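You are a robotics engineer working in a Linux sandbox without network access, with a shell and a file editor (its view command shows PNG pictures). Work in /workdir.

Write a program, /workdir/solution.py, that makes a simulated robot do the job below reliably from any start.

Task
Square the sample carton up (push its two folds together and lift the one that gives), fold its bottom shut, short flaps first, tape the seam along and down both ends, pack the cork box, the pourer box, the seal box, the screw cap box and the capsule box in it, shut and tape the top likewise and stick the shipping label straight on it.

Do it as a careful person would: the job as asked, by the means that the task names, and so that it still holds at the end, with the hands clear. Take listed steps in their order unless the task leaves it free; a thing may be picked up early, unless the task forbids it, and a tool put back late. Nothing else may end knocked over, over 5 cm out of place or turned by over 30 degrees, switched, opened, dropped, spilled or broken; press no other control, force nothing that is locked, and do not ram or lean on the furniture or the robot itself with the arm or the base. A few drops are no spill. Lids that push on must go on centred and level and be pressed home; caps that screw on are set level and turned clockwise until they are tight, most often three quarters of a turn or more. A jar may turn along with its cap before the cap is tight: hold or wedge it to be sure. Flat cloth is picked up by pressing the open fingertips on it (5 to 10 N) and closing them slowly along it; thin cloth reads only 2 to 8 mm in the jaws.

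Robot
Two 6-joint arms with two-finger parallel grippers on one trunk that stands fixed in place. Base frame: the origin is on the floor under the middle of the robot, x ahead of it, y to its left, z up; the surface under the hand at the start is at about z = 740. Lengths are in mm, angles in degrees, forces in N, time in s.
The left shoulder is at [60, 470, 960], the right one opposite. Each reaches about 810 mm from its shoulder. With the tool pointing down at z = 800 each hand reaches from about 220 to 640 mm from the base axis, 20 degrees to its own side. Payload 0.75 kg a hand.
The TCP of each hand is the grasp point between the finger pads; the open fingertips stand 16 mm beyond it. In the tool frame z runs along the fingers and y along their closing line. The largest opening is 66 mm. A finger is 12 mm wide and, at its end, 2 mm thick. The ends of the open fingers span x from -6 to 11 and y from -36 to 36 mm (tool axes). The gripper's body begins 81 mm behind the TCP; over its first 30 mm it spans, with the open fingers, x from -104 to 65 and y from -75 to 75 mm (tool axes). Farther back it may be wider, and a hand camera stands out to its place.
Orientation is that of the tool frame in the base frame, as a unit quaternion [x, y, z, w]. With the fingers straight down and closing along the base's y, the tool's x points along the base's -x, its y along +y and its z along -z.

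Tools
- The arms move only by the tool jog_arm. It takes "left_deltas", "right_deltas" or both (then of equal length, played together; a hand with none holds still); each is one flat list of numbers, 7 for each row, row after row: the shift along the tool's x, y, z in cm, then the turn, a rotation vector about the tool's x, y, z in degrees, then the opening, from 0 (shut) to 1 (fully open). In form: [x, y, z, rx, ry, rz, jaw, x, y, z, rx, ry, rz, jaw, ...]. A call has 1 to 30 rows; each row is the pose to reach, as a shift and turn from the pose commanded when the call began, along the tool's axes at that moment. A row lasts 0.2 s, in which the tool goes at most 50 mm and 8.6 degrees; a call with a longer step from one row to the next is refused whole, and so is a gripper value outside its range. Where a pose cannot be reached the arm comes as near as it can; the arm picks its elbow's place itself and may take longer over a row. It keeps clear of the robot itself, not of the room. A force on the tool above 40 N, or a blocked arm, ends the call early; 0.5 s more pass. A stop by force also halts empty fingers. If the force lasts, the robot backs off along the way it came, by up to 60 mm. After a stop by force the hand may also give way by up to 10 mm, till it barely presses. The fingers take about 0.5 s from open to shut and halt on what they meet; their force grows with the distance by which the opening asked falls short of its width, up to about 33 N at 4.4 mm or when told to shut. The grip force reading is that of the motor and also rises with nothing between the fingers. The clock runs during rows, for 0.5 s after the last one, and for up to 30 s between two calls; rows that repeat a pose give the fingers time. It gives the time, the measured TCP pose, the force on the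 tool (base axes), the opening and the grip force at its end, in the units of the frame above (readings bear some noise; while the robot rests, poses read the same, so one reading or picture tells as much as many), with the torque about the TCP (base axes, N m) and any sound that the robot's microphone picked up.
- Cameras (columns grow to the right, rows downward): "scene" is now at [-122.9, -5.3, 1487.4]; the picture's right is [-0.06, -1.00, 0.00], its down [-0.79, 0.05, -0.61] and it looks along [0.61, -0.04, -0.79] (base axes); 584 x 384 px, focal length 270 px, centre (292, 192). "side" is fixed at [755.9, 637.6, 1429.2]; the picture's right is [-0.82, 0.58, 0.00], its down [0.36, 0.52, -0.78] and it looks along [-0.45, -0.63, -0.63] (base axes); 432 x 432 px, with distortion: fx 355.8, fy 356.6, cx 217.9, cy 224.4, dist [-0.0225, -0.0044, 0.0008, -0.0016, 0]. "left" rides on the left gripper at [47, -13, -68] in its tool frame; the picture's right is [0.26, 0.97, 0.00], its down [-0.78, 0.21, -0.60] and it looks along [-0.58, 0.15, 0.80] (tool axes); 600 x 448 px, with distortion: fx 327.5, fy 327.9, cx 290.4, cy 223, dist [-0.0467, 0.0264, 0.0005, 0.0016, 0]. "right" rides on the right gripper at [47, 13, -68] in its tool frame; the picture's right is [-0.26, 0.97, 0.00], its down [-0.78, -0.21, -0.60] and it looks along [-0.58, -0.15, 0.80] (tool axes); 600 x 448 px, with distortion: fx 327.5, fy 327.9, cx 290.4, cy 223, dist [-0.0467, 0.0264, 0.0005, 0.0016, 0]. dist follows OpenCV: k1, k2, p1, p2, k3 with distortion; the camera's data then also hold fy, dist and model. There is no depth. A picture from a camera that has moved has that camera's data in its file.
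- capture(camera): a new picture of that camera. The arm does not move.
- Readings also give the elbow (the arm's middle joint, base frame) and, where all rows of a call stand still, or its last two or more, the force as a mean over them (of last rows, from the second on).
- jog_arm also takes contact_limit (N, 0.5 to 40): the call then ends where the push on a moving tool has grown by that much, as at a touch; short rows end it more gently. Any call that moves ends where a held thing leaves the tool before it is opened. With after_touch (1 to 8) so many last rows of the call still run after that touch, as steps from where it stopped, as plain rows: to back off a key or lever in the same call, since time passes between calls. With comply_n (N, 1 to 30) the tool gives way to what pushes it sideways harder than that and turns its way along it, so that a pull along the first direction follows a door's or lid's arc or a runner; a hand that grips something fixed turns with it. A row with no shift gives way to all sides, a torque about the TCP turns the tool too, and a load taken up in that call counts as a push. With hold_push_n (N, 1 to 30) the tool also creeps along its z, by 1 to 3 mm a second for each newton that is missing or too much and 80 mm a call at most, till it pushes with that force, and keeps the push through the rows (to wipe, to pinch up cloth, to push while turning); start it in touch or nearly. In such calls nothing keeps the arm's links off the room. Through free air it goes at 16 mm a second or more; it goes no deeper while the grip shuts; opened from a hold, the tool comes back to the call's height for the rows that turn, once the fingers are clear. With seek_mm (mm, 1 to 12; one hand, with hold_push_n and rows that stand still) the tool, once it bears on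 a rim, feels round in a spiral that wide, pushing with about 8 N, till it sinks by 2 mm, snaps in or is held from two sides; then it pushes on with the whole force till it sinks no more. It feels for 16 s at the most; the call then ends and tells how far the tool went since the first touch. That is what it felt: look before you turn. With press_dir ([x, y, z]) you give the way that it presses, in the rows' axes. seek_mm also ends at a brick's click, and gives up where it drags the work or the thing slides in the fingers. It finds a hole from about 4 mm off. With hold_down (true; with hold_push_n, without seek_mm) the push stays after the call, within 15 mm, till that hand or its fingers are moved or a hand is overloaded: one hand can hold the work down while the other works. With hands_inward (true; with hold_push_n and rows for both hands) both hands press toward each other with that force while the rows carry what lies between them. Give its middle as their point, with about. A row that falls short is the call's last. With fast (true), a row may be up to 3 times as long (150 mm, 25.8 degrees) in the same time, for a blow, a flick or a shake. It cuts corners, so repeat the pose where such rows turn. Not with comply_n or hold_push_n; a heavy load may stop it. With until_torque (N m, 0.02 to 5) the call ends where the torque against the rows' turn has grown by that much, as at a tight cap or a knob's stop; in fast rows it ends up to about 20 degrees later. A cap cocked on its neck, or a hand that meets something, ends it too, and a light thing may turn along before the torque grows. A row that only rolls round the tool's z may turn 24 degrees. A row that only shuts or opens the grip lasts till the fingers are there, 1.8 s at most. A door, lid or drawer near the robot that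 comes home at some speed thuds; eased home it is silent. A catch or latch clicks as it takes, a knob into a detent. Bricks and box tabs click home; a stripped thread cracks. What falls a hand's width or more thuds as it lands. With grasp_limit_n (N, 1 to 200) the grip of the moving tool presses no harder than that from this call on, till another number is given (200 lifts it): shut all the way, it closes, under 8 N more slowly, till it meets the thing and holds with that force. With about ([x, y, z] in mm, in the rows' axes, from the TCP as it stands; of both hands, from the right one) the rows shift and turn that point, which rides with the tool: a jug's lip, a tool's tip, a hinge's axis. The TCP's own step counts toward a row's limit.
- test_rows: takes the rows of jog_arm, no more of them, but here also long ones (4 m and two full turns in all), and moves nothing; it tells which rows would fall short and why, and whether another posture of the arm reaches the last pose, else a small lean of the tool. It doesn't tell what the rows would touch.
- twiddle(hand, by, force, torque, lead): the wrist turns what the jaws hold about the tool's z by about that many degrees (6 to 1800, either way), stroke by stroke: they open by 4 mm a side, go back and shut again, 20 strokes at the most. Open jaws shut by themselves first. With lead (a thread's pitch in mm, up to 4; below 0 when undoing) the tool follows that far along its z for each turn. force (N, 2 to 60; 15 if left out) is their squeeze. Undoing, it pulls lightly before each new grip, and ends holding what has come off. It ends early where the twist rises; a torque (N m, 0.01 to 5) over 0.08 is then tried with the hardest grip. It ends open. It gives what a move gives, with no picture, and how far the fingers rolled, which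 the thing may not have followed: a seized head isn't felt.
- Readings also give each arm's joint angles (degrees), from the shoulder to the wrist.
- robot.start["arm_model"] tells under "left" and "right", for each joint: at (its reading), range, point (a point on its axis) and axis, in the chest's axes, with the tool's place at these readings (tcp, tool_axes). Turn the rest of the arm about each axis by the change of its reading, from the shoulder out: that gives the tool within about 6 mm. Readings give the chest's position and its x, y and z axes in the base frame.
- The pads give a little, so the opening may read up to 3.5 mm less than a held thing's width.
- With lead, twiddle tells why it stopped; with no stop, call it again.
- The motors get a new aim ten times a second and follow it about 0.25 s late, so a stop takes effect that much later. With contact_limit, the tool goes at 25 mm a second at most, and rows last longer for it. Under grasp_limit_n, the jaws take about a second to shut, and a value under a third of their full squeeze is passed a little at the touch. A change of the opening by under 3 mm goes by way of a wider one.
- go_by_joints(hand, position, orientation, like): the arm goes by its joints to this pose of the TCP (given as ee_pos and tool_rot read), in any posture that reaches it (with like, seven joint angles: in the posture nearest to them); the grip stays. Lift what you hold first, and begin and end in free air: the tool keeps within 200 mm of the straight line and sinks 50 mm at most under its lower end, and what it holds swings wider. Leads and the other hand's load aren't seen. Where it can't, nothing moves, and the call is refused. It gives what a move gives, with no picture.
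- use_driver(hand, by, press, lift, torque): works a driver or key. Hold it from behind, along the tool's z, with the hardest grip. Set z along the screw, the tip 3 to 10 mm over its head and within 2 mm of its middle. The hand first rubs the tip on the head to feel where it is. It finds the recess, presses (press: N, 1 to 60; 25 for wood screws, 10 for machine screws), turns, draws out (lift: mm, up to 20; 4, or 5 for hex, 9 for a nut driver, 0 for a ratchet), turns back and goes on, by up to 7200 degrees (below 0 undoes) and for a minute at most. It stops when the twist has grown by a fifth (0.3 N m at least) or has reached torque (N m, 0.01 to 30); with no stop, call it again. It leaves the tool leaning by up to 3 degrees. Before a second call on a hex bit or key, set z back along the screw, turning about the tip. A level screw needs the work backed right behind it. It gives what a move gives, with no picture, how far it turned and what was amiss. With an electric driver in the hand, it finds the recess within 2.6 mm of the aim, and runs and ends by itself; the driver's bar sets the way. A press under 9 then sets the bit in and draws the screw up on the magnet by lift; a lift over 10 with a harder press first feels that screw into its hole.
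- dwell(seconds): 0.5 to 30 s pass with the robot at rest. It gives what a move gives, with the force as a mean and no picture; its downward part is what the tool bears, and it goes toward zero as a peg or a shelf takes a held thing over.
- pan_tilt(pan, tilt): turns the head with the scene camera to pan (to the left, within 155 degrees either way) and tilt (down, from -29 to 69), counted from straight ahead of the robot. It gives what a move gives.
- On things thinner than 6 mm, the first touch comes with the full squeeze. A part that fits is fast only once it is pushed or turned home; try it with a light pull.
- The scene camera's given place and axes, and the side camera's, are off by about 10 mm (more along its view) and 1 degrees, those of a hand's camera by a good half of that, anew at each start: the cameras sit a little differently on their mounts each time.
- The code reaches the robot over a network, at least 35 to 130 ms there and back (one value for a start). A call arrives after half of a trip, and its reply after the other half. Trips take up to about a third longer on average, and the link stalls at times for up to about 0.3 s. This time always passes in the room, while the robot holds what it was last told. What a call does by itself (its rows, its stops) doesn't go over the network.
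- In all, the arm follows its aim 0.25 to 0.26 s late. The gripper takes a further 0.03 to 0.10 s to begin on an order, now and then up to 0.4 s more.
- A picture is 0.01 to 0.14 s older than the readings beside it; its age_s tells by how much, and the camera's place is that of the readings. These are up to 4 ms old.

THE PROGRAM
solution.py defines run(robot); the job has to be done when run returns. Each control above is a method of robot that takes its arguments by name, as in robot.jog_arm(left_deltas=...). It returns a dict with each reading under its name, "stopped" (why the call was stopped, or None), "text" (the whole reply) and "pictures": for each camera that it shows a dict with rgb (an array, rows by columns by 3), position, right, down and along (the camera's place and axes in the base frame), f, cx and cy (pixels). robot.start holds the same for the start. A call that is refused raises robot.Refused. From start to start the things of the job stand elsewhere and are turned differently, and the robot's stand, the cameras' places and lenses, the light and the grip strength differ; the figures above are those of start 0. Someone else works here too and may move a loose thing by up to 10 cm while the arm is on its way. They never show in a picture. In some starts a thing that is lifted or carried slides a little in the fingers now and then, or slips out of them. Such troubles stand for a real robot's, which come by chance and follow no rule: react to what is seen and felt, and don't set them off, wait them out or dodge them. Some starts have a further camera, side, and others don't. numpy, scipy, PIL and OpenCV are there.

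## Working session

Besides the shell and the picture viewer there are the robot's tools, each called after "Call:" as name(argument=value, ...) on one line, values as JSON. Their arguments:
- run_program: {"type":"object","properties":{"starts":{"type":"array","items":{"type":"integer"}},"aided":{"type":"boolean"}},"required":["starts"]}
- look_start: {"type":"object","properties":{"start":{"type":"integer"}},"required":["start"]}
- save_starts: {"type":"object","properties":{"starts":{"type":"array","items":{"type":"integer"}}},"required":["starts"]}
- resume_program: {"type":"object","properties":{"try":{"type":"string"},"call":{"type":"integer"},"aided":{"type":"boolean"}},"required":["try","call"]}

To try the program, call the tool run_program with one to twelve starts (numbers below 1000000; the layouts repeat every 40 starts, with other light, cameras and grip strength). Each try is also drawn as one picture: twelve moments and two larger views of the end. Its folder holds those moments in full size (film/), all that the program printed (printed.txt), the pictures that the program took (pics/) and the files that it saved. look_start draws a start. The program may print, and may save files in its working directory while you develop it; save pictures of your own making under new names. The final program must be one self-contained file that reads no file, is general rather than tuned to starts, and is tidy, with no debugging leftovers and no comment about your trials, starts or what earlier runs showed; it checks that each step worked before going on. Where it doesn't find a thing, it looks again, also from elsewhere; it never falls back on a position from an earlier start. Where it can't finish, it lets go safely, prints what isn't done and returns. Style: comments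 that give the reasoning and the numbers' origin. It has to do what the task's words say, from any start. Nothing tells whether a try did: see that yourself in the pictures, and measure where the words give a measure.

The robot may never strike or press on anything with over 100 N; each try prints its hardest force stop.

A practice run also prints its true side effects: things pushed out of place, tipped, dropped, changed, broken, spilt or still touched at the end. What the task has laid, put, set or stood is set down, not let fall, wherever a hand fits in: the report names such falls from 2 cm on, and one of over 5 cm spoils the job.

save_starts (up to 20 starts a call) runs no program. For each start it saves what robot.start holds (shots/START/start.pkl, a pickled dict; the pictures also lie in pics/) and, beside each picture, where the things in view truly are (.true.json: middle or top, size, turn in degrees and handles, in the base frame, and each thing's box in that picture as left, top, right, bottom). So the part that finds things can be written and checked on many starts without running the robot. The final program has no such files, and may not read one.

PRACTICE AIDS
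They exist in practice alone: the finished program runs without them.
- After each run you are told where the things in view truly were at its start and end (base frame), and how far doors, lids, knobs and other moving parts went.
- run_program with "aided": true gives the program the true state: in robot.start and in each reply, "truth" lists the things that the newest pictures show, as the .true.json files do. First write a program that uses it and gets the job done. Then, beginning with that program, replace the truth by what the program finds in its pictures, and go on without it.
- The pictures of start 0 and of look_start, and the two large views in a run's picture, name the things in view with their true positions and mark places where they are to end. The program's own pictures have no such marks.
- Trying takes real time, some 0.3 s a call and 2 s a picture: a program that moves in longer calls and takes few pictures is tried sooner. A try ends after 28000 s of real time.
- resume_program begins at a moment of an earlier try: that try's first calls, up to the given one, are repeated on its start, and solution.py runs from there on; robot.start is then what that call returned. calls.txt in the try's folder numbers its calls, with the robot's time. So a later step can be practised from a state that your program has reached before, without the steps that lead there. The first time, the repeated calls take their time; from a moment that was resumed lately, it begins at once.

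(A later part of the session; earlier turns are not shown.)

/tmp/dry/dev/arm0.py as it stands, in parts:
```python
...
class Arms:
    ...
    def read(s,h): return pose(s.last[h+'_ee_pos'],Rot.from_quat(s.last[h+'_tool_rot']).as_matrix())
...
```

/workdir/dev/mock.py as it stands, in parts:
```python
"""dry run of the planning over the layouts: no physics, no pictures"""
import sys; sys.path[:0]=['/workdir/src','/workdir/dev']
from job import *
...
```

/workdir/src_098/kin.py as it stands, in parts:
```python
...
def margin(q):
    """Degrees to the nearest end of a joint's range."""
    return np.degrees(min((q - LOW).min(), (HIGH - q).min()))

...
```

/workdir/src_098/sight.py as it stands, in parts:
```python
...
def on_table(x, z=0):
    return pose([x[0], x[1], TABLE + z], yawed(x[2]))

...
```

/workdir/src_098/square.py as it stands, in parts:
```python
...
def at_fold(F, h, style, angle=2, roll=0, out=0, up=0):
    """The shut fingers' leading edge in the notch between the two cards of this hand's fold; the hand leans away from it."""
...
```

```bash
cd /workdir && cat src/square.py
```

```text
from pack import *

# ---- Squaring the flat carton up ----

# A crease keeps only about half of the bend it was given, so the tube is opened past square, to 130 of the 135 degrees it
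# can take. To leave the fingers room in the folds it rolls onto its lower inner fold for that. (short walls' angle, roll)
OPENING = [(2, 0), (9, 0), (20, 0), (32, 0), (47, 0), (62, 0), (70, 5), (80, 11), (90, 17), (100, 23), (115, 32), (130, 42),
           (115, 32), (100, 22), (86, 12), (72, 4), (62, 0)]
# Where along the fold the finger goes, and whether its camera is below or above.
FOLD_STYLES = [(v, over) for v in (-10, -35) for over in (0, 1)]
# How far up its short wall each hand presses the lying tube square; the right one higher, as it has to hold the lean back.
SQUEEZE_AT = {"left": 122.0, "right": 138.0}
RAISE_STYLES = {h: [(tilt, roll, pitch, last) for pitch in pitches for tilt in (25, 10, 38, 0) for last in (30, 18, 42) for roll in (180, 0)]
                for h, pitches in (("left", (0,)), ("right", (0, 15, 30)))}

def folds(angle, roll):
    """The two outer folds in the flat carton's frame. The left one stays on the table; the right one is the one that gives."""
    R = ry(np.radians(roll))
    return {"left": [120, 0, HINGE] + R @ [-240, 0, 0], "right": [120, 0, HINGE] + R @ [170 * cosd(angle), 0, 170 * sind(angle)]}

def at_fold(F, h, style, angle=2, roll=0, out=0, up=0):
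    """The shut fingers' leading edge in the notch between the two cards of this hand's fold; the hand leans away from it."""
    v, over = style
    if h == "left":
        R = ry(-np.radians(max(21, angle - roll - 32))) @ aimed(0, 90, 180 * over)
        edge = dict(x=9 if R[0, 0] > 0 else -1.5)
    else:
        R = ry(np.radians(30)) @ aimed(90, 90, 180 * over)
        edge = dict(x=4, y=-2 * np.sign(R[0, 1]))
    return F @ tip_at(folds(angle, roll)[h] + [SIDE[h] * out, v, up], R, **edge)

def fold_way(F, h, style):
    return [at_fold(F, h, style, out=12, up=45), at_fold(F, h, style, out=10)] + [at_fold(F, h, style, *step) for step in OPENING]

def lying_middle(F):
    return F @ pose([0, 0, HINGE + 85], rx(np.pi / 2))

def squeezing(F, h, tilt, roll, pitch, angle, out):
    """The clasp on the lying carton, whose short walls stand at this angle: the left hand's lower tip and the right hand's
    tips follow their walls."""
    r = SQUEEZE_AT[h] - 33 * (h == "left")
    T = clasp(h, lying_middle(F), tilt, roll, out)
    T = swung(T, T[:3, 3] + 16 * T[:3, 2], F[:3, 1], -SIDE[h] * pitch)
    return shifted(T, F[:3, :3] @ [r * cosd(angle), 0, r * (sind(angle) - 1) + SQUEEZE_AT[h] - 85])

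def rising(F, C):
    """The middle of the carton on its way from lying at F to standing as C; its corners swing 162 mm from that."""
    a, b, yaw = lying_middle(F), middle(C), heading(F[:3, 0])
    frames = [a]
    for f, z in zip(np.linspace(0, 1, 11), (150, 168, 174, 176, 176, 176, 174, 170, 166, 160, 152)):
        g = np.clip(1.4 * f - 0.4, 0, 1)
        frames.append(pose([*(a[:2, 3] + g * (b[:2, 3] - a[:2, 3])), TABLE + z], yawed(yaw + g * (C.yaw - yaw)) @ rx(np.pi / 2 * (1 - f))))
    return frames + [b]

def raise_way(F, C, h, style, angle=55):
    """Close in on the leaning tube with a growing push till it is square, turn it up, set it down and let go."""
    tilt, roll, pitch, last = style
    steps = [(angle - 8, 24, 0), (angle - 3, 8, 0)] + list(zip(np.linspace(angle, 90, 5), (0, 0, 0, 0, -1), (0.5, 1.5, 2.5, 4, SQUEEZE)))
    way, frames = [Stop(squeezing(F, h, tilt, roll, pitch, a, out), -SIDE[h] * force * F[:3, 0]) for a, out, force in steps], rising(F, C)
    for M, t in zip(frames[1:], np.linspace(tilt, last, len(frames) - 1)):
        way.append(Stop(M @ inv(frames[0]) @ squeezing(F, h, t, roll, pitch, 90, -1), -SIDE[h] * SQUEEZE * M[:3, 0]))
    return way + [Stop(shifted(way[-1].pose, out * SIDE[h] * C.u), FREE) for out in (3, 31)]

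def drag_way(h, start, end, style):
    """The shut fingertips pressed on top of the flat carton, near either fold, while it goes from one place to the other."""
    inward, v, azimuth, pitch, roll = style
    point = [-95 + inward / 2, v, 8.5 + inward / 60] if h == "left" else [190 - inward, v, 13.5]
    places = [apply(on_table(x), point) for x in np.linspace(start, end, 5)]
    way = [tip_at(p, aimed(heading(p - SHOULDER[h]) + azimuth, pitch, roll)) for p in places]
    return [shifted(way[0], 45 * UP), *way, shifted(way[-1], 45 * UP)]

DRAG_STYLES = [(inward, v, azimuth, pitch, roll) for inward in (0, 70) for pitch in (65, 50, 80, 40) for v in (0, -35, 35) for azimuth in (0, -25, 25) for roll in (180, 0)]

class Squarer(Packer):
    def best_fold(self, F, h, room):
        return best_of(FOLD_STYLES, lambda style, floor: self.rate(h, fold_way(F, h, style), hand_points(0, 20), room, floor))

    def best_raise(self, F, h, room, angle=52):
        return best_of(RAISE_STYLES[h], lambda style, floor: self.rate(h, poses_of(raise_way(F, self.folding, h, style, angle)), hand_points(66 * CLASP[h]), room, floor))

    def rate_flat(self, x, floor):
        """The reserve for squaring the carton at this place, and for getting it there."""
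        F, now, room = on_table(x), self.where["flat carton"], self.room(["flat carton", *BOXES])
        fixtures = Blocks([block for name in ("gun", "label", "leaflet") for block in self.things[name]])
        apart = [fixtures.distance(skin(bulk("flat carton", y), 30)) for y in np.linspace(now, x, 5)]
        value = min(apart[-1] - 12, self.inside_table(apply(F, corners((-120, 290), (-50, 50), (0,)))) - 10, 99 if min(apart) > min(apart[0] - 2, 8) else -50)
        tube = skin([(pose([0, 0, 0]), [LENGTH, WIDTH + 4, LONG_WALL + 2 * FLAP])], 40)
        checks = [lambda: min(fixtures.distance(apply(M, tube)) for M in rising(F, self.folding)) - 10]
        checks += [lambda h=h, best=best: best(F, h, room)[0] for best in (self.best_fold, self.best_raise) for h in ("right", "left")]
        return least(value, floor, checks)

    def flat_place(self):
        """The place nearest to where it lies at which the carton can be squared, and the reserve there."""
        now = self.where["flat carton"]
        places = [np.array(x, float) for x in product(range(340, 470, 20), range(-220, -40, 20), range(-100, -69, 10))]
        value, x = best_of([now] + sorted(places, key=lambda x: travel(x, now) + 3 * abs(x[2] - now[2])), self.rate_flat, 10)
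        self.note("square the carton", x, value)
        if value < -2:
            raise Stuck("there is no way to square the carton")
        return x, value

    def follow_flat(self, views):
        return self.follow("flat carton", "right", views)

    def flat_frame(self):
        return on_table(self.where["flat carton"])

    def drag(self, end):
        """Two points of touch fix both its place and its turn. Pressed with 4 N, each has about 2.2 N of friction to overcome."""
        def plan():
            way, room = lambda h, style: drag_way(h, self.where["flat carton"], end, style), self.room(["flat carton"])
            return {h: way(h, self.choose("drag the carton", DRAG_STYLES, lambda o, floor: self.rate(h, way(h, o), hand_points(0, 20), room, floor))) for h in HANDS}

        ways = self.approach(plan, dict(left=0.0, right=0.0), self.flat_frame, self.follow_flat)
        moves = {h: ways[h][-2][:3, 3] - ways[h][1][:3, 3] for h in HANDS}
        pull = {h: 2.2 * move / max(np.linalg.norm(move), 10) for h, move in moves.items()}
        self.lead("the flat carton", **{h: [ways[h][1], Stop(push=-4 * UP), Stop(push=-4 * UP + pull[h]), *ways[h][2:-1], Stop(push=-4 * UP), Stop(push=FREE), ways[h][-1]]
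                                        for h in HANDS}, step=10, deg=4)
        self.put("flat carton", end)
        self.follow_flat(self.glance(*HANDS))

    def tips(self, style):
        """Where the two leading edges are, by the readings."""
        return {h: (self.tcp(h) @ inv(at_fold(np.eye(4), h, style[h])) @ [*folds(2, 0)[h] + [0, style[h][0], 0], 1])[:3] for h in HANDS}

    def crack_open(self, height):
        """Push the folds together and lift the right one, with the right finger's edge at this height over the table. Returns
        the carton's frame and the hands' styles and height errors, or None if it stays flat."""
        style = {}

        def plan():
            for h in HANDS:
                style[h] = self.best_fold(self.flat_frame(), h, self.room(["flat carton"]))[1]
            return {h: fold_way(self.flat_frame(), h, style[h])[:1] for h in HANDS}

        self.approach(plan, dict(left=0.0, right=0.0), self.flat_frame, self.follow_flat)
        F = self.flat_frame()
        way = lambda h, *step, **kw: at_fold(F, h, style[h], *step, **kw)
        # The notches are only 2 mm high, finer than the calibration, so both hands first touch the table. With the trailing
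        # edge on it, the leading one is 3.8 mm (left) or 2 mm (right) above it: that tells the true heights.
        self.lead("the way to the folds", **{h: way(h, out=12, up=6 - 7.5 * (h == "right")) for h in HANDS}, step=12)
        self.move(**{h: Stop(way(h, out=12, up=-2.5 - 7.5 * (h == "right")), -2 * UP) for h in HANDS}, step=2.5, hold=1)
        error = {h: min(tip[2] - TABLE - (3.8 if h == "left" else 2.0), 3) for h, tip in self.tips(style).items()}
        up = {"left": error["left"] + 0.3, "right": error["right"] + height - 9.6}
        self.lead("the table", **{h: Stop(way(h, out=11, up=up[h]), FREE) for h in HANDS}, step=6)
        self.lead("the folds", **{h: way(h, out=1 if h == "left" else 4, up=up[h]) for h in HANDS}, step=4)
        self.settle(*HANDS, tol=0.45)
        self.note("heights", (error, {h: apply(inv(F), tip).round(1) for h, tip in self.tips(style).items()}))

        def squeeze(h, force, angle):
            # The left finger is the stop. It stays pressed on the table lest it climb, but within the arm's limit of force.
            return Stop(way(h, angle, up=up[h]), -force * F[:3, 0] if h == "right" else min(force, 16) * F[:3, 0] - (5 + 0.1 * force) * UP)

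        # The flat carton is 410 mm wide: much less between the fingers means that one has slipped off its fold.
        span = lambda: np.linalg.norm(np.subtract(*self.tips(style).values()))
        tell = lambda what: self.note(what, {h: apply(inv(F), tip).round(1) for h, tip in self.tips(style).items()}, span())
        self.lead("the table", left=squeeze("left", 0, 2))
        for force in (3, 8, 14, 20):
            self.lead("the folds", **{h: squeeze(h, force, 2) for h in HANDS}, step=3)
            tell(f"force {force}")
            flat = span()
            if flat < 401:
                break
        else:
            self.watch("squeezed")
            self.lead("the folds", **{h: [squeeze(h, 20, 9), squeeze(h, 14, 20)] for h in HANDS}, step=5)
            tell("lifted")
            self.watch("lifted")
            # Opened by 20 degrees, the folds are 6 mm nearer each other; a carton that only tilts keeps its width.
            if 3.5 < flat - span() < 20:
                return F, style, up
            self.lead("the folds", **{h: squeeze(h, 10, 2) for h in HANDS}, step=10)
        self.lead("the folds", **{h: [Stop(way(h, up=up[h]), FREE), way(h, out=12), way(h, out=12, up=45)] for h in HANDS}, step=10)

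    def open_up(self, height):
        """Open the tube and bend its folds on to 130 degrees, so that they stay about half open by themselves."""
        opened = self.crack_open(height)
        if not opened:
            return
        F, style, up = opened
        self.gape = 55.0
        stops = {h: [] for h in HANDS}
        for h, (angle, roll) in product(HANDS, OPENING[3:]):
            ends = folds(angle, roll)
            # The wider it is open, the less push along the diagonal the creases need.
            force = np.interp(angle, [32, 62], [7, 3]) * SIDE[h] * F[:3, :3] @ unit(ends["left"] - ends["right"])
            stops[h].append(Stop(at_fold(F, h, style[h], angle, roll, out=3, up=up[h]), force))
        for part in (slice(0, 3), slice(3, 6), slice(6, 9), slice(9, 13), slice(13, None)):
            self.lead("the carton", **{h: stops[h][part] for h in HANDS}, step=12, deg=4)
            self.watch("rolling")
        self.lead("the carton", **{h: [Stop(shifted(self.want(h), 18 * SIDE[h] * F[:3, 0]), FREE), shifted(self.want(h), F[:3, :3] @ [45 * SIDE[h], 0, 45])] for h in HANDS}, step=12)
        self.follow_lying(self.glance(*HANDS))

    def follow_lying(self, views):
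        """Find the lying tube's place and how far it stands open (`gape`)."""
        old = self.where["flat carton"]
        fit = self.fit_carton(views, lambda x: lying_blocks(x[0]), [[*old, self.gape + off] for off in (0, -10, 10, -20, 3 - self.gape)], [12])
        if fit.support < 0.5:
            raise Stuck("the carton is not lying as it should")
        self.where["flat carton"], self.gape = fit.x[:3], fit.x[3]
        self.things["flat carton"] = [(self.flat_frame() @ T, size) for T, size in lying_blocks(self.gape)]
        return travel(old, fit.x)

    def stand_up(self):
        """Squeeze the tube square between both hands and turn it bottom up."""
        def plan():
            F, room = self.flat_frame(), self.room(["flat carton"])
            return {h: raise_way(F, self.folding, h, self.best_raise(F, h, room, self.gape)[1], self.gape) for h in HANDS}

        ways = self.approach(plan, CLASP, self.flat_frame, self.follow_lying)
        for part, step in ((slice(0, 7), 8), (slice(7, 12), 16), (slice(12, -3), 16), (slice(-3, -2), 8), (slice(-2, None), 10)):
            self.lead("the carton", **{h: ways[h][part] for h in HANDS}, step=step, deg=5)
            self.watch("raising")
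        lying = self.things.pop("flat carton")
        self.place(self.folding)
        try:
            self.follow_carton(self.glance(*HANDS))
        except Stuck:
            self.carton, self.things["flat carton"] = None, lying
            del self.things["carton"]
            raise
        del self.where["flat carton"]
```

```bash
cd /workdir && cat src/arms.py; sed -n 86,96p runs/098_start76/calls.txt | cut -c1-400
```

```text
from kin import *
from collections import namedtuple
from itertools import product

# ---- Driving the soft arms ----

HANDS = ("left", "right")
# Each joint's stiffness (N m per radian) and the angle by which its friction holds it back. Like the figures in sag(), they
# are fitted to the difference between command and reading over many postures.
STIFF = np.array([90.0, 135.0, 120.0, 35.0, 55.0, 10.0])
RUB = np.radians([0.08, 0.23, 0.22, 0.12, 0.13, 0.12])

# A row of a call: the joints wanted, the way each is turning (-1 to 1), the pose sent for that, the opening and the push.
Row = namedtuple("Row", "goal way sent jaw push")
# A station on a hand's way: the true pose, the force to exert there and the opening. What is left out stays as it was.
Stop = namedtuple("Stop", "pose push jaw", defaults=(None, None, None))
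FREE, FINGERTIP = np.zeros(3), np.array([0, 0, 16.0])

class Stuck(Exception):
    """A step cannot go on as planned."""

def as_stop(station):
    return station if isinstance(station, Stop) else Stop(station)

def sag(hand, q):
    """How far each joint gives under the weight of the links beyond it: degrees for a level link, times its lever."""
    T, P, A = fk(hand, q, True)
    lever = lambda v, j: np.cross(v, UP) @ A[j]
    up, fore, z = unit(P[2] - P[0]), unit(P[3] - P[2]), T[:3, 2]
    return np.radians([0, 0.81 * lever(up, 1) + 0.72 * lever(fore, 1) + 0.14 * lever(z, 1),
                       0.33 * lever(fore, 2) + 0.15 * lever(z, 2), 0.5 * lever(z, 3), 0.2 * lever(z, 4), 0])

class Arms:
    """Takes true poses and forces and works out what has to be commanded for them. The force reading is mostly friction, so
    pushes are made by commanding beyond the contact, and a hand's lag behind its goal serves as the sense of touch."""
    def __init__(self, robot):
        self.robot, self.last, self.calls = robot, robot.start, 0
        self.offset = {h: np.zeros(6) for h in HANDS}  # true joint angles less the readings
        self.goal = {h: self.joints(h) for h in HANDS}
        self.sent = {h: fk(h, self.goal[h]) for h in HANDS}  # jog_arm's rows count from this pose
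        self.way = {h: np.zeros(6) for h in HANDS}
        self.trim = {h: np.zeros(6) for h in HANDS}  # what settle() has added to the command
        self.load = {h: None for h in HANDS}  # weight held, and where it acts in the tool frame
        self.push = {h: np.zeros(3) for h in HANDS}
        self.point = {h: FINGERTIP for h in HANDS}  # where the push acts
        self.jaw = {h: 1.0 for h in HANDS}

    def call(self, name, **kw):
        self.calls += 1
        try:
            reply = getattr(self.robot, name)(**kw)
        except self.robot.Refused as reason:
            raise Stuck(f"{name} is refused: {reason}")
        if "left_ee_pos" in reply:
            self.last = reply
        return reply

    def read_joints(self, h):
        """The joints read in tenths of a degree, a millimetre at the hand; the finer position reading sharpens them."""
        q = q_of(h, self.last[h + "_joint angles"])
        err = np.r_[self.last[h + "_ee_pos"] + SHOULDER[h] - RATED_SHOULDER[h] - fk(h, q)[:3, 3], 0, 0, 0]
        J = jac(h, q) * np.array([1, 1, 1, 500, 500, 500])[:, None]
        return q + np.linalg.solve(J.T @ J + 2e4 * np.eye(6), J.T @ err)

    def recalibrate(self, h, offset, shift):
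        self.goal[h] = self.goal[h] + offset - self.offset[h]
        self.sent[h] = shifted(self.sent[h], RATED_SHOULDER[h] + shift - SHOULDER[h])
        self.offset[h], SHOULDER[h] = offset, RATED_SHOULDER[h] + shift

    def joints(self, h):
        return self.read_joints(h) + self.offset[h]

    def tcp(self, h):
        return fk(h, self.joints(h))

    def want(self, h):
        return fk(h, self.goal[h])

    def opening(self, h):
        return self.last[h + "_opening"]

    def command(self, h, q, way, push):
        """The pose to send so that the arm comes to rest at q with this push. Friction grows by 0.42 of the load on a joint."""
        R, J = fk(h, q)[:3, :3], jac(h, q)
        give = lambda force, point: J.T @ np.r_[force, np.cross(R @ point, force)] * 1e-3 / STIFF
        weight, at = self.load[h] or (0, np.zeros(3))
        borne = sag(h, q) + give(weight * UP, at)
        return fk(h, q - self.offset[h] + self.trim[h] + borne + give(push, self.point[h]) + way * (RUB + 0.42 * np.abs(borne)))

    def play(self, paths, jaws=None, hold=0, pushes=None, **opts):
        """paths: hand -> true joint angles, row by row; jaws and pushes: hand -> one value, or one for each row. The last row
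        is repeated `hold` times. Returns why the robot stopped early, or None."""
        jaws, pushes = jaws or {}, pushes or {}
        hands = [h for h in HANDS if h in paths or h in jaws or h in pushes]
        rows = {h: [] for h in hands}
        last = {h: Row(self.goal[h], self.way[h], self.sent[h], self.jaw[h], self.push[h]) for h in hands}
        lists = {h: (paths.get(h) or [self.goal[h]], np.atleast_1d(jaws.get(h, self.jaw[h])), np.atleast_2d(pushes.get(h, self.push[h]))) for h in hands}
        for i in range(max(len(values) for h in hands for values in lists[h]) + hold):
            new = {}
            for h in hands:
                q, jaw, push = (values[min(i, len(values) - 1)] for values in lists[h])
                way = np.clip(last[h].way + (q - last[h].goal) / np.radians(0.12), -1, 1)
                new[h] = Row(q, way, self.command(h, q, way, push), float(jaw), push)
            # jog_arm refuses steps of over 50 mm or 8.6 degrees.
            parts = max(int(np.ceil(max(d / 48, a / 8.3, 1e-6))) for d, a in (gap(last[h].sent, new[h].sent) for h in hands))
            for h, f in product(hands, np.arange(1, parts + 1) / parts):
                rows[h].append(new[h]._replace(goal=last[h].goal + f * (new[h].goal - last[h].goal), sent=blend(last[h].sent, new[h].sent, f)))
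            last = new
        for a in range(0, len(rows[hands[0]]), 30):
            deltas = {}
            for h in hands:
                steps = [(inv(self.sent[h]) @ row.sent, row.jaw) for row in rows[h][a:a + 30]]
                deltas[h + "_deltas"] = [float(x) for D, jaw in steps for x in (*D[:3, 3] / 10, *Rot.from_matrix(D[:3, :3]).as_rotvec(degrees=True), jaw)]
            reply = self.call("jog_arm", **deltas, **opts)
            for h in hands:
                self.goal[h], self.way[h], self.sent[h], self.jaw[h], self.push[h] = rows[h][a:a + 30][-1]
            self.report(reply)
            if reply["stopped"]:
                for h in hands:
                    self.way[h], self.push[h] = np.zeros(6), np.zeros(3)
                    self.resync(h)
                return reply["stopped"]

    def resync(self, h):
        """Take where the arm is as its goal, as the robot does after a stop."""
        self.goal[h], self.trim[h] = self.joints(h), np.zeros(6)
        self.sent[h] = self.command(h, self.goal[h], self.way[h], self.push[h])

    def report(self, reply):
        extra = [l for l in reply["text"].split("\n") if not l.startswith(("t:", "left_", "left joints", "right_", "right joints", "chest", "head", "stops so", "stopped in"))]
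        if extra or reply["stopped"]:
            print("call", self.calls, reply["stopped"], extra)

    def move(self, step=25.0, deg=7.0, hold=0, **ways):
        """Lead the hands in step along straight lines through their stops (poses or Stops). A row covers `step` mm, `deg`
        degrees, 3 N or a quarter of the jaws' travel at most. Returns why the robot stopped early, or None."""
        ways = {h: [as_stop(w) for w in (way if isinstance(way, list) else [way])] for h, way in ways.items()}
        now = {h: Stop(self.want(h), self.push[h], self.jaw[h]) for h in ways}
        paths, pushes, jaws = ({h: [] for h in ways} for _ in range(3))
        for stops in zip(*ways.values()):
            to = {h: Stop(*(old if new is None else new for old, new in zip(now[h], stop))) for h, stop in zip(ways, stops)}
            rows = max(max(*np.divide(gap(now[h].pose, to[h].pose), (step, deg)), np.linalg.norm(to[h].push - now[h].push) / 3,
                           abs(to[h].jaw - now[h].jaw) * 4, 0.01) for h in ways)
            for h, f in product(ways, np.linspace(0, 1, int(np.ceil(rows - 1e-6)) + 1)[1:]):
                q = self.joints_for(h, blend(now[h].pose, to[h].pose, f))
                if np.abs(q - (paths[h] or [self.goal[h]])[-1]).max() > 0.9:
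                    raise Stuck(f"the {h} wrist would have to flip")
                paths[h].append(q)
                pushes[h].append(now[h].push + f * (to[h].push - now[h].push))
                jaws[h].append(now[h].jaw + f * (to[h].jaw - now[h].jaw))
            now = to
        return self.play(paths, jaws, hold, pushes)

    def joints_for(self, h, T):
        q = ik(h, T)
        if q is None or margin(q - self.offset[h]) < -1:
            raise Stuck(f"the {h} hand cannot reach {T[:3, 3].round()}")
        return q

    def grip(self, hold=3, opts=None, **jaws):
        return self.play({}, jaws, hold, **(opts or {}))

    def settle(self, *hands, tol=1.0):
        """Work off what the model of sag and friction has left. Adding 0.8 of the error each time does not overshoot."""
        for _ in range(3 if tol > 0.7 else 6):
            off = [h for h in hands if gap(self.tcp(h), self.want(h))[0] > tol]
            if not off:
                return
            for h in off:
                self.trim[h] = self.trim[h] + 0.8 * (self.goal[h] - self.joints(h))
            self.play({h: [self.goal[h]] for h in off}, hold=1)
86 193.9 s jog_arm
87 195.0 s jog_arm
88 196.1 s jog_arm
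89 197.2 s jog_arm
90 198.3 s jog_arm
91 199.8 s jog_arm
92 201.3 s jog_arm
93 204.2 s jog_arm
94 207.3 s jog_arm
95 213.2 s jog_arm
96 216.6 s jog_arm
```

```bash
cd /workdir && grep -h "REPLY" runs/09[0-8]_*/log.txt | sed 's/^[0-9]* //' | cut -c1-150 | sed 's/row [0-9]*/row N/' | sort | uniq -c | sort -rn | head -20; for d in runs/098_*; do echo $d; grep -A4 "heights" $d/log.txt | cut -c1-150 | grep -v "force [38] "; done
```

```text
    420 REPLY None ['heard: rip']
     79 REPLY None ['heard: rip, rip']
     59 REPLY None ['heard: snap']
     26 REPLY None ['heard: snap, rip']
     16 REPLY None ['heard: rip, snap, rip']
      5 REPLY stopped in row N (right hand): the arm was blocked; the commanded pose is now the measured one []
      4 REPLY None ["right hand out of reach, approached as far as the arm can: row N (row 5: the arm would meet the robot's body; short by 8.0 mm and 0.0 deg
      3 REPLY stopped in row N (right hand): the held thing left the tool; the commanded pose is now the measured one []
      3 REPLY None ['heard: rip, snap']
      3 REPLY None ["right hand out of reach, approached as far as the arm can: row N (row 5: the arm would meet the robot's body; short by 9.0 mm and 0.0 deg
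      2 REPLY stopped in row N (right hand): the force on the tool passed its limit at 40 N (the readings are from after the stop); the commanded pose is now 
      2 REPLY None ["right hand out of reach, approached as far as the arm can: row N (row 6: the arm would meet the robot's body; short by 9.0 mm and 1.0 deg
      2 REPLY None ["right hand out of reach, approached as far as the arm can: row N (row 5: the arm would meet the robot's body; short by 5.0 mm and 0.0 deg
      2 REPLY None ["right hand out of reach, approached as far as the arm can: row N (row 5: the arm would meet the robot's body; short by 3.0 mm and 0.0 deg
      2 REPLY None ["right hand out of reach, approached as far as the arm can: row N (row 4: the arm would meet the robot's body; short by 9.0 mm and 0.0 deg
      1 REPLY stopped in row N (right hand): the held thing left the tool; the commanded pose is now the measured one ['heard: thud']
      1 REPLY stopped in row N (right hand): the force on the tool passed its limit at 45 N (the readings are from after the stop); the commanded pose is now 
      1 REPLY stopped in row N (right hand): the force on the tool passed its limit at 42 N (the readings are from after the stop); the commanded pose is now 
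      1 REPLY stopped in row N (right hand): the arm was blocked (hand on something outside); the commanded pose is now the measured one []
      1 REPLY stopped in row N (left hand): the held thing left the tool; the commanded pose is now the measured one []
runs/098_start68
146 v56 heights ({'left': -0.34961042053548663, 'right': 0.5032472351488195}, {'left': array([-121.6,  -34.8,    3.6]), 'right': array([294. , -10.2, 
150   force {'left': [-7.0, 29.5, 11.5]}
150 v56 force 14 {'left': array([-119.6,  -34.1,    3.8]), 'right': array([289.8, -11.6,  13.6])} 410.2
--
191 v70 heights ({'left': -0.5817470309499866, 'right': 0.6326708198438382}, {'left': array([-121. ,  -35.3,    3.4]), 'right': array([293.2, -10.9,  
195 v70 force 14 {'left': array([-120.3,  -34.9,    3.6]), 'right': array([290.3, -13.3,  12.8])} 411.2
196   force {'left': [-5.6, 29.1, 14.3], 'right': [4.5, -29.0, -0.8]}
runs/098_start69
106 v38 heights ({'left': -0.28390687685662197, 'right': -1.2064845071280388}, {'left': array([-120.8,   -9.7,    3.7]), 'right': array([293.9, -34.4,
110 v38 force 14 {'left': array([-118.8,   -6.7,    3.7]), 'right': array([289.3, -33.1,  12.3])} 409.1
111 v38 force 20 {'left': array([-85.4, -41.7,   4.2]), 'right': array([253.4, -43. ,  16.7])} 339.0
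--
128 v44 heights ({'left': -0.39955802078479774, 'right': 3}, {'left': array([-121.1,   -9.7,    3.7]), 'right': array([294.1, -34.9,  13.4])}) None
132 v44 square the carton [ 420. -100.  -90.] 13.6
132 v44 drag the carton (0, 0, 0, 65, 0) 21.9
--
161 v56 heights ({'left': -0.17015124211495714, 'right': -1.199346740547071}, {'left': array([-121.1,  -10.1,    3.6]), 'right': array([294.2, -34.9, 
165 v56 force 14 {'left': array([-119.2,   -4.4,    3.8]), 'right': array([288.7, -37.9,  11.8])} 409.4
166 v56 force 20 {'left': array([-119.5,   -4.1,    3.7]), 'right': array([288.1, -38. ,  12.9])} 409.1
runs/098_start71
157 v56 heights ({'left': 0.5002585836883329, 'right': -0.3900891282352177}, {'left': array([-121. ,  -10.7,    4.8]), 'right': array([295.4, -35.6,  
161 v56 force 14 {'left': array([-118.8,   -7.9,    4.6]), 'right': array([289.6, -41.7,  10.3])} 409.9
162   force {'left': [-9.4, 26.0, 10.6]}
runs/098_start72
168 v56 heights ({'left': -0.5337278146004563, 'right': -1.0414183738566862}, {'left': array([-120.8,  -33.8,    3.5]), 'right': array([293.4, -32.8, 
172   force {'left': [-6.3, 24.7, 11.7]}
172 v56 force 14 {'left': array([-121.5,  -33.8,    3.3]), 'right': array([287.7, -35.3,  10.8])} 409.3
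runs/098_start74
110 v38 heights ({'left': -1.3337627168419202, 'right': -1.7208470286456077}, {'left': array([-120.6,   -5.5,    3.1]), 'right': array([293.3, -36.1, 
114   force {'left': [-1.4, 21.2, 20.1]}
114 v38 force 14 {'left': array([-114. ,  -10.4,    3.1]), 'right': array([294.6, -34.2,  11.9])} 409.3
runs/098_start75
runs/098_start76
87 v32 heights ({'left': 0.9359764169967777, 'right': -0.5948641528763119}, {'left': array([-119.1,  -12.7,    5.1]), 'right': array([293.4, -10. ,  1
91 v32 force 14 {'left': array([-116. ,   -6.5,    5.2]), 'right': array([294.8, -13.7,  12.9])} 411.0
92 REPLY stopped in row 2 (right hand): the arm was blocked; the commanded pose is now the measured one []
--
115 v36 heights ({'left': 1.0993343462140048, 'right': 3}, {'left': array([-118.3,  -10.9,    5.5]), 'right': array([293.4,  -9.8,  11.2])}) None
119   force {'left': [-15.8, 26.3, 12.6]}
119 v36 force 14 {'left': array([-116.3,  -10.2,    5. ]), 'right': array([293.7, -15.3,   7.4])} 410.1
--
143 v40 heights ({'left': 1.0657033062848997, 'right': 3}, {'left': array([-118.9,   -8.9,    5.3]), 'right': array([293.7,  -8.8,  14. ])}) None
147   force {'left': [-14.4, 25.2, 8.1]}
147 v40 force 14 {'left': array([-115.6,   -7.4,    5.2]), 'right': array([294.4, -11.2,  13.4])} 410.1
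--
208 v58 heights ({'left': 1.2772849271868383, 'right': -0.5891010065133742}, {'left': array([-122. ,  -10.8,    5. ]), 'right': array([293.1,  -9.5,  
212 v58 force 14 {'left': array([-118.2,  -10.2,    5. ]), 'right': array([292.3, -12.6,  11.1])} 410.5
213   force {'left': [-14.8, 26.9, 14.1]}
--
238 v63 heights ({'left': 0.9482664842857504, 'right': 0.3088337584396186}, {'left': array([-120.2,   -9.6,    5.1]), 'right': array([293.1, -12.1,   
242   force {'left': [-12.9, 24.0, 9.1]}
242 v63 force 14 {'left': array([-115.2,   -4.1,    5.1]), 'right': array([295.4, -16.2,   7.1])} 410.7
runs/098_start77
122 v44 heights ({'left': 0.17564851872584786, 'right': -1.1120483637636198}, {'left': array([-120. ,  -10.3,    4. ]), 'right': array([294.1, -35.2, 
126 v44 force 14 {'left': array([-121. ,   -3.9,    4.1]), 'right': array([289. , -37.1,  12.3])} 411.4
127 v44 force 20 {'left': array([-96.3, -24.1,   9.6]), 'right': array([264. , -46.6,  17. ])} 361.1
--
151 v50 heights ({'left': 0.10803441351624787, 'right': -1.2756753401927199}, {'left': array([-120.1,   -9.3,    3.9]), 'right': array([294. , -35.7, 
155 v50 force 14 {'left': array([-119.8,   -6.5,    3.6]), 'right': array([290.6, -33.6,  11.8])} 411.4
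156 v50 force 20 {'left': array([-120.4,   -4.2,    3.7]), 'right': array([289.7, -34.1,  13.2])} 411.3
runs/098_start78
155 v50 heights ({'left': -1.4813935906820914, 'right': -0.04407099778666179}, {'left': array([-122.3,  -37.1,    2.7]), 'right': array([294.1, -36.3,
159 v50 force 14 {'left': array([-118.9,  -36.6,    2.7]), 'right': array([291.7, -38.7,  11.4])} 410.7
160 v50 force 20 {'left': array([-119. ,  -36.5,    2.6]), 'right': array([291.5, -39.9,  11.8])} 410.6
runs/098_start79
166 v56 heights ({'left': 1.1442859107074357, 'right': -0.961342180573638}, {'left': array([-120.9,  -11.4,    5.1]), 'right': array([293.4,  -9.8,  1
170 v56 force 14 {'left': array([-121.4,  -10.1,    5.3]), 'right': array([288. , -10.5,  11.9])} 409.5
171 v56 force 20 {'left': array([-121.1,   -7.6,    5.1]), 'right': array([287.9, -12. ,  12.1])} 409.1
```

```bash
cd /workdir && export OMP_NUM_THREADS=1 OPENBLAS_NUM_THREADS=1; cat > tmp/b1.py <<'E'
import sys,re,glob; sys.path[:0]=['/workdir/src']
from job import *
from numpy import array
def give(h,q,push):
    R,J=fk(h,q)[:3,:3],jac(h,q)
    return J.T@np.r_[push,np.cross(R@FINGERTIP,push)]*1e-3/STIFF
for d in sorted(glob.glob('/workdir/runs/09[0-8]_*')):
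    L=open(d+'/log.txt').read().split('\n'); x=None
    for i,l in enumerate(L):
        m=re.search(r'spot flat carton \[(.*)\]',l)
        if m: x=np.array(m.group(1).split(),float)
        if ' heights ' in l:
            tips=eval(l[l.index('(',l.index('heights')):l.rindex(')')+1])[1]
            F=on_table(x); out=[]
            for h in HANDS:
                v=-10 if tips[h][1]>-22 else -35
                best=None
                for over in (0,1):
                    q=ik(h,at_fold(F,h,(v,over)))
                    if q is None: continue
                    if best is None or margin(q)>margin(best): best=q
                f=-20*F[:3,0] if h=='right' else 16*F[:3,0]-7*UP
                g=give(h,best,f); out.append((np.round(gap(fk(h,best),fk(h,best+g))).tolist(),np.degrees(g).round(1).tolist()))
            res=[k for k in L[i+1:i+9] if 'REPLY' in k or 'lifted {' in k or 'force 20' in k]
            print(d[-12:],x,out[1],out[0][0],'BLOCKED' if any('blocked' in k for k in res) else 'stop' if any('limit' in k for k in res) else 'lift' if any('lifted' in k for k in res) else 'slip', )
E
python tmp/b1.py
```

```text
090_start106 [ 386. -137.  -90.] ([34.0, 5.0], [3.8, 0.4, 1.0, 2.5, 3.1, -0.0]) [37.0, 3.0] lift
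090_start110 [ 347. -165.  -90.] ([34.0, 6.0], [3.3, 0.6, 1.5, 2.0, 3.4, 0.0]) [33.0, 3.0] lift
/090_start52 [ 392. -114.  -90.] ([33.0, 5.0], [3.8, 0.3, 0.6, 2.5, 3.0, 0.0]) [36.0, 3.0] slip
/090_start52 [ 383. -137.  -85.] ([38.0, 6.0], [4.1, 0.5, 1.2, 2.8, 3.0, 0.0]) [31.0, 3.0] slip
/090_start52 [ 377. -144.  -88.] ([35.0, 6.0], [3.8, 0.5, 1.2, 2.5, 3.1, -0.0]) [34.0, 3.0] lift
/090_start54 [ 337. -107.  -87.] ([32.0, 5.0], [3.7, 0.3, 0.8, 2.4, 3.1, 0.0]) [29.0, 3.0] lift
/090_start55 [ 372. -211.  -91.] ([39.0, 6.0], [3.7, 0.8, 1.8, 2.5, 3.2, -0.0]) [37.0, 3.0] lift
/090_start57 [440. -56. -89.] ([39.0, 5.0], [4.5, -0.0, -0.1, 3.2, 2.4, 0.0]) [39.0, 3.0] lift
/090_start59 [ 353. -192.  -81.] ([43.0, 7.0], [4.1, 0.8, 2.0, 2.9, 3.1, 0.0]) [26.0, 4.0] lift
096_start106 [ 386. -133.  -90.] ([34.0, 5.0], [3.8, 0.4, 0.9, 2.5, 3.1, 0.0]) [36.0, 3.0] lift
096_start110 [ 342. -160.  -90.] ([33.0, 6.0], [3.2, 0.6, 1.5, 2.0, 3.4, -0.0]) [33.0, 3.0] lift
/096_start61 [ 405.  -57. -100.] ([27.0, 4.0], [3.0, -0.5, -1.2, 1.7, 3.2, -0.0]) [45.0, 3.0] lift
/096_start62 [461. -99. -89.] ([48.0, 5.0], [5.1, 0.2, 0.4, 3.7, 2.3, 0.0]) [45.0, 3.0] stop
/096_start62 [ 450. -131.  -83.] ([53.0, 6.0], [5.3, 0.5, 1.0, 3.9, 2.5, 0.0]) [37.0, 3.0] slip
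/096_start62 [ 436. -110.  -78.] ([51.0, 6.0], [5.1, 0.5, 1.2, 3.8, 2.6, -0.0]) [30.0, 3.0] lift
/096_start63 [337. -84. -79.] ([38.0, 5.0], [4.2, 0.4, 0.9, 2.9, 2.9, -0.0]) [27.0, 4.0] lift
/096_start65 [ 380. -168.  -89.] ([37.0, 6.0], [3.7, 0.6, 1.4, 2.5, 3.2, 0.0]) [36.0, 3.0] lift
/096_start67 [ 416. -102.  -88.] ([38.0, 5.0], [4.3, 0.2, 0.6, 3.0, 2.8, -0.0]) [37.0, 3.0] lift
/096_start98 [ 339. -150.  -79.] ([41.0, 6.0], [4.1, 0.7, 1.7, 2.9, 3.1, 0.0]) [26.0, 4.0] lift
/098_start68 [ 351. -224. -101.] ([34.0, 6.0], [3.0, 0.7, 1.8, 1.8, 3.5, 0.0]) [49.0, 4.0] lift
/098_start68 [ 326. -236.  -90.] ([40.0, 7.0], [3.3, 1.0, 2.3, 2.2, 3.4, 0.0]) [31.0, 3.0] lift
/098_start69 [440. -67. -90.] ([38.0, 5.0], [4.4, -0.0, -0.0, 3.1, 2.5, 0.0]) [40.0, 3.0] slip
/098_start69 [ 417. -105.  -80.] ([46.0, 6.0], [4.8, 0.5, 1.1, 3.5, 2.7, -0.0]) [30.0, 3.0] slip
/098_start69 [ 417. -105.  -88.] ([38.0, 5.0], [4.3, 0.2, 0.6, 3.0, 2.8, -0.0]) [37.0, 3.0] lift
/098_start71 [ 393. -196.  -78.] ([47.0, 7.0], [4.4, 0.9, 2.1, 3.2, 3.1, 0.0]) [26.0, 4.0] lift
/098_start72 [ 429. -150. -101.] ([29.0, 5.0], [3.4, 0.1, 0.2, 2.1, 3.2, -0.0]) [55.0, 4.0] lift
/098_start74 [402. -61. -90.] ([33.0, 4.0], [4.0, -0.1, -0.1, 2.6, 2.8, 0.0]) [35.0, 3.0] slip
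/098_start76 [ 460. -100.  -66.] ([75.0, 8.0], [6.4, 0.7, 1.3, 5.0, 2.2, 0.0]) [25.0, 4.0] BLOCKED
/098_start76 [463. -97. -67.] ([75.0, 8.0], [6.4, 0.7, 1.2, 5.0, 2.1, -0.0]) [25.0, 4.0] BLOCKED
/098_start76 [463. -93. -68.] ([74.0, 8.0], [6.4, 0.7, 1.2, 4.9, 2.1, -0.0]) [26.0, 4.0] BLOCKED
/098_start76 [460. -85. -69.] ([73.0, 8.0], [6.3, 0.6, 1.1, 4.9, 2.1, -0.0]) [27.0, 4.0] BLOCKED
/098_start76 [460. -88. -70.] ([71.0, 7.0], [6.3, 0.6, 1.1, 4.8, 2.1, -0.0]) [27.0, 4.0] BLOCKED
/098_start77 [359. -56. -89.] ([28.0, 4.0], [3.5, -0.1, -0.1, 2.2, 3.1, -0.0]) [29.0, 3.0] slip
/098_start77 [351. -78. -86.] ([31.0, 5.0], [3.6, 0.2, 0.4, 2.3, 3.1, -0.0]) [28.0, 3.0] lift
/098_start78 [ 444. -160.  -90.] ([41.0, 6.0], [4.4, 0.5, 1.1, 3.1, 2.8, 0.0]) [43.0, 3.0] lift
/098_start79 [ 356. -139.  -80.] ([42.0, 6.0], [4.3, 0.6, 1.5, 3.0, 3.0, -0.0]) [27.0, 4.0] lift
```

```bash
cd /workdir && export OMP_NUM_THREADS=1 OPENBLAS_NUM_THREADS=1; cat src/plan.py | sed -n 1,110p; grep -n "def from_ck" -A12 dev/mock.py; head -12 runs/098_start75/log.txt | cut -c1-200
```

```text
from arms import *
from body import *

# ---- Choosing ways ----

# The wrist reaches 606 mm from the shoulder. Near that the reckoned force grows without bound and would stop the arm.
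REACH = 580.0
OTHER = {"left": "right", "right": "left"}
# A high, drawn-in posture from which the hand can go anywhere.
REST = {"left": np.radians([-10, -35, 105, 0, 75, 0]), "right": np.radians([10, -35, 105, 0, 75, 0])}

def best_of(options, rate, enough=12.0):
    """The first of the options (best liked first) with enough reserve, or else the one with the most; returns the reserve and
    the option. A reserve is the least that is left of any limit, in mm or degrees; rate(option, floor) may give up at the floor."""
    top, best = -99, None
    for option in options:
        value = rate(option, top)
        if value > top:
            top, best = value, option
        if top >= enough:
            break
    return top, best

def least(value, floor, checks):
    """The least of value and what the checks give; they are costly, so it stops once that is down to the floor."""
    for check in checks:
        if value > floor:
            value = min(value, check())
    return value

class Mover(Arms):
    """Knows what stands on the table, as blocks, and finds ways that keep clear of it."""
    def __init__(self, robot):
        super().__init__(robot)
        self.things = {}
        self.held = {h: np.zeros((0, 3)) for h in HANDS}

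    def room(self, skip=(), **instead):
        things = {**self.things, **instead}
        return Blocks(FIXED + [b for name, blocks in things.items() if name not in skip for b in blocks])

    def shape(self, h, opening=None, spare=0):
        return np.vstack([hand_points(66 * self.jaw[h] if opening is None else opening, spare), self.held[h]])

    def ease(self, h, poses):
        """The reserve in joint travel and reach along these poses. Within 215 mm of the shoulder the arm folds onto itself."""
        worst, last = 99.0, None
        for T in poses:
            q, d = ik(h, T), np.linalg.norm(wrist(h, T))
            if q is None or (last is not None and np.abs(q - last).max() > 1.6):
                return -50 - abs(d - 400) / 10
            worst, last = min(worst, margin(q - self.offset[h]), (REACH - d) / 1.5, (d - 215) / 2), q
        return worst

    def clearance(self, h, q, shape, room):
        P = apply(fk(h, q), shape)
        guard = self.guard_gap(h, fk(h, q - self.offset[h]), shape) if P[:, 0].min() < 230 else 99
        return min(room.distance(P), room.distance(link_points(h, q)) - LINK_RADIUS, guard)

    def guard_gap(self, h, sent, shape):
        return GUARDED.distance(apply(sent, shape) + RATED_SHOULDER[h] - SHOULDER[h])

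    def apart(self, h, q, shape, q2=None):
        """The gap to the other arm."""
        o = OTHER[h]
        q2 = self.goal[o] if q2 is None else q2
        mine, its = apply(fk(h, q), shape), apply(fk(o, q2), self.shape(o))
        a, b = link_points(h, q), link_points(o, q2)
        return min(cdist(mine, its).min() - 4, cdist(mine, b).min() - LINK_RADIUS, cdist(a, its).min() - LINK_RADIUS, cdist(a, b).min() - 2 * LINK_RADIUS)

    def rate(self, h, poses, shape, room, floor=-99, other=None):
        """The reserve along these poses, counting 3 mm for the errors of sight and tracking. other: the other arm's posture."""
        worst = self.ease(h, poses)
        for T in poses:
            if worst < max(floor, -40):
                break
            q = ik(h, T)
            worst = min(worst, self.clearance(h, q, shape, room) - 3)
            if other is not None:
                worst = min(worst, self.apart(h, q, shape, other) - 8)
        return worst

    def choose(self, what, options, rate, enough=12.0):
        top, option = best_of(options, rate, enough)
        self.note(what, option, top)
        if top < -2:
            raise Stuck(f"there is no way to {what}")
        return option

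    def note(self, what, best, top):
        print("  plan", what, best if np.size(np.array(best, object)) < 9 else "", round(top, 1))

    def route(self, h, goal, opening, slope):
        """Postures through which the arm gets to the goal, or None. A swinging arm cuts corners, so it keeps 22 mm from things;
        near either end, as much as it has there and `slope` more for each mm. It tries the straight way, then ways that first
        back off and rise, then ones through the rest posture."""
        shape, room, start = self.shape(h, opening), self.room(), self.goal[h]
        free = lambda q: min(self.clearance(h, q, shape, room), self.apart(h, q, shape) - 5)
        ends = [(fk(h, q)[:3, 3], free(q) - 1.5) for q in (start, goal)]

        def leg(a, b):
            # Each joint's lever to the farthest thing it moves bounds the way, which is checked every 22 mm.
            reach = np.abs(b - a) @ [600, 600, 450, 200, 250, 120]
            for q in np.linspace(a, b, int(reach / 22) + 3)[1:-1]:
                need = min([22] + [gap_ + slope * np.linalg.norm(fk(h, q)[:3, 3] - p) for p, gap_ in ends])
                if free(q) < need or margin(q - self.offset[h]) < -1:
                    return False
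            return True

        def ways_out(q):
46:def from_ck(name,verbose=True):
47-    d=pickle.load(open(f'/workdir/ck/{name}.pkl','rb')); A=Mock(0,verbose); SHOULDER.update(d.pop('_sh')); A.__dict__.update(d); A.verbose=verbose; return A
2 ===== 0 survey t 0.0 cpu 0
6 v0 spot flat carton [ 493. -194.  -83.] 100.0
6 v0 spot leaflet [ 732. -274.    6.] 97.0
52 v20 calibration [ -1.    4.2  -0.1 -12.7   0.5  -0.2  -2.7  -3.7] 93.3
58 v23 spot flat carton [ 500. -174.  -82.] 88.7
58 v23 spot leaflet [ 745. -273.    7.] 81.8
58 v23 spot label [569.  79.  10.] 98.9
58 v23 spot gun [ 738. -621.    6.] 83.6
58 v23 spot cork [312.  -4.  91.] 94.3
58 v23 spot pourer [418. 102. 103.] 84.3
58 v23 spot seal [332. 111.  65.] 93.6
58 v23 spot screw cap [416. 249. 162.] 87.2
```

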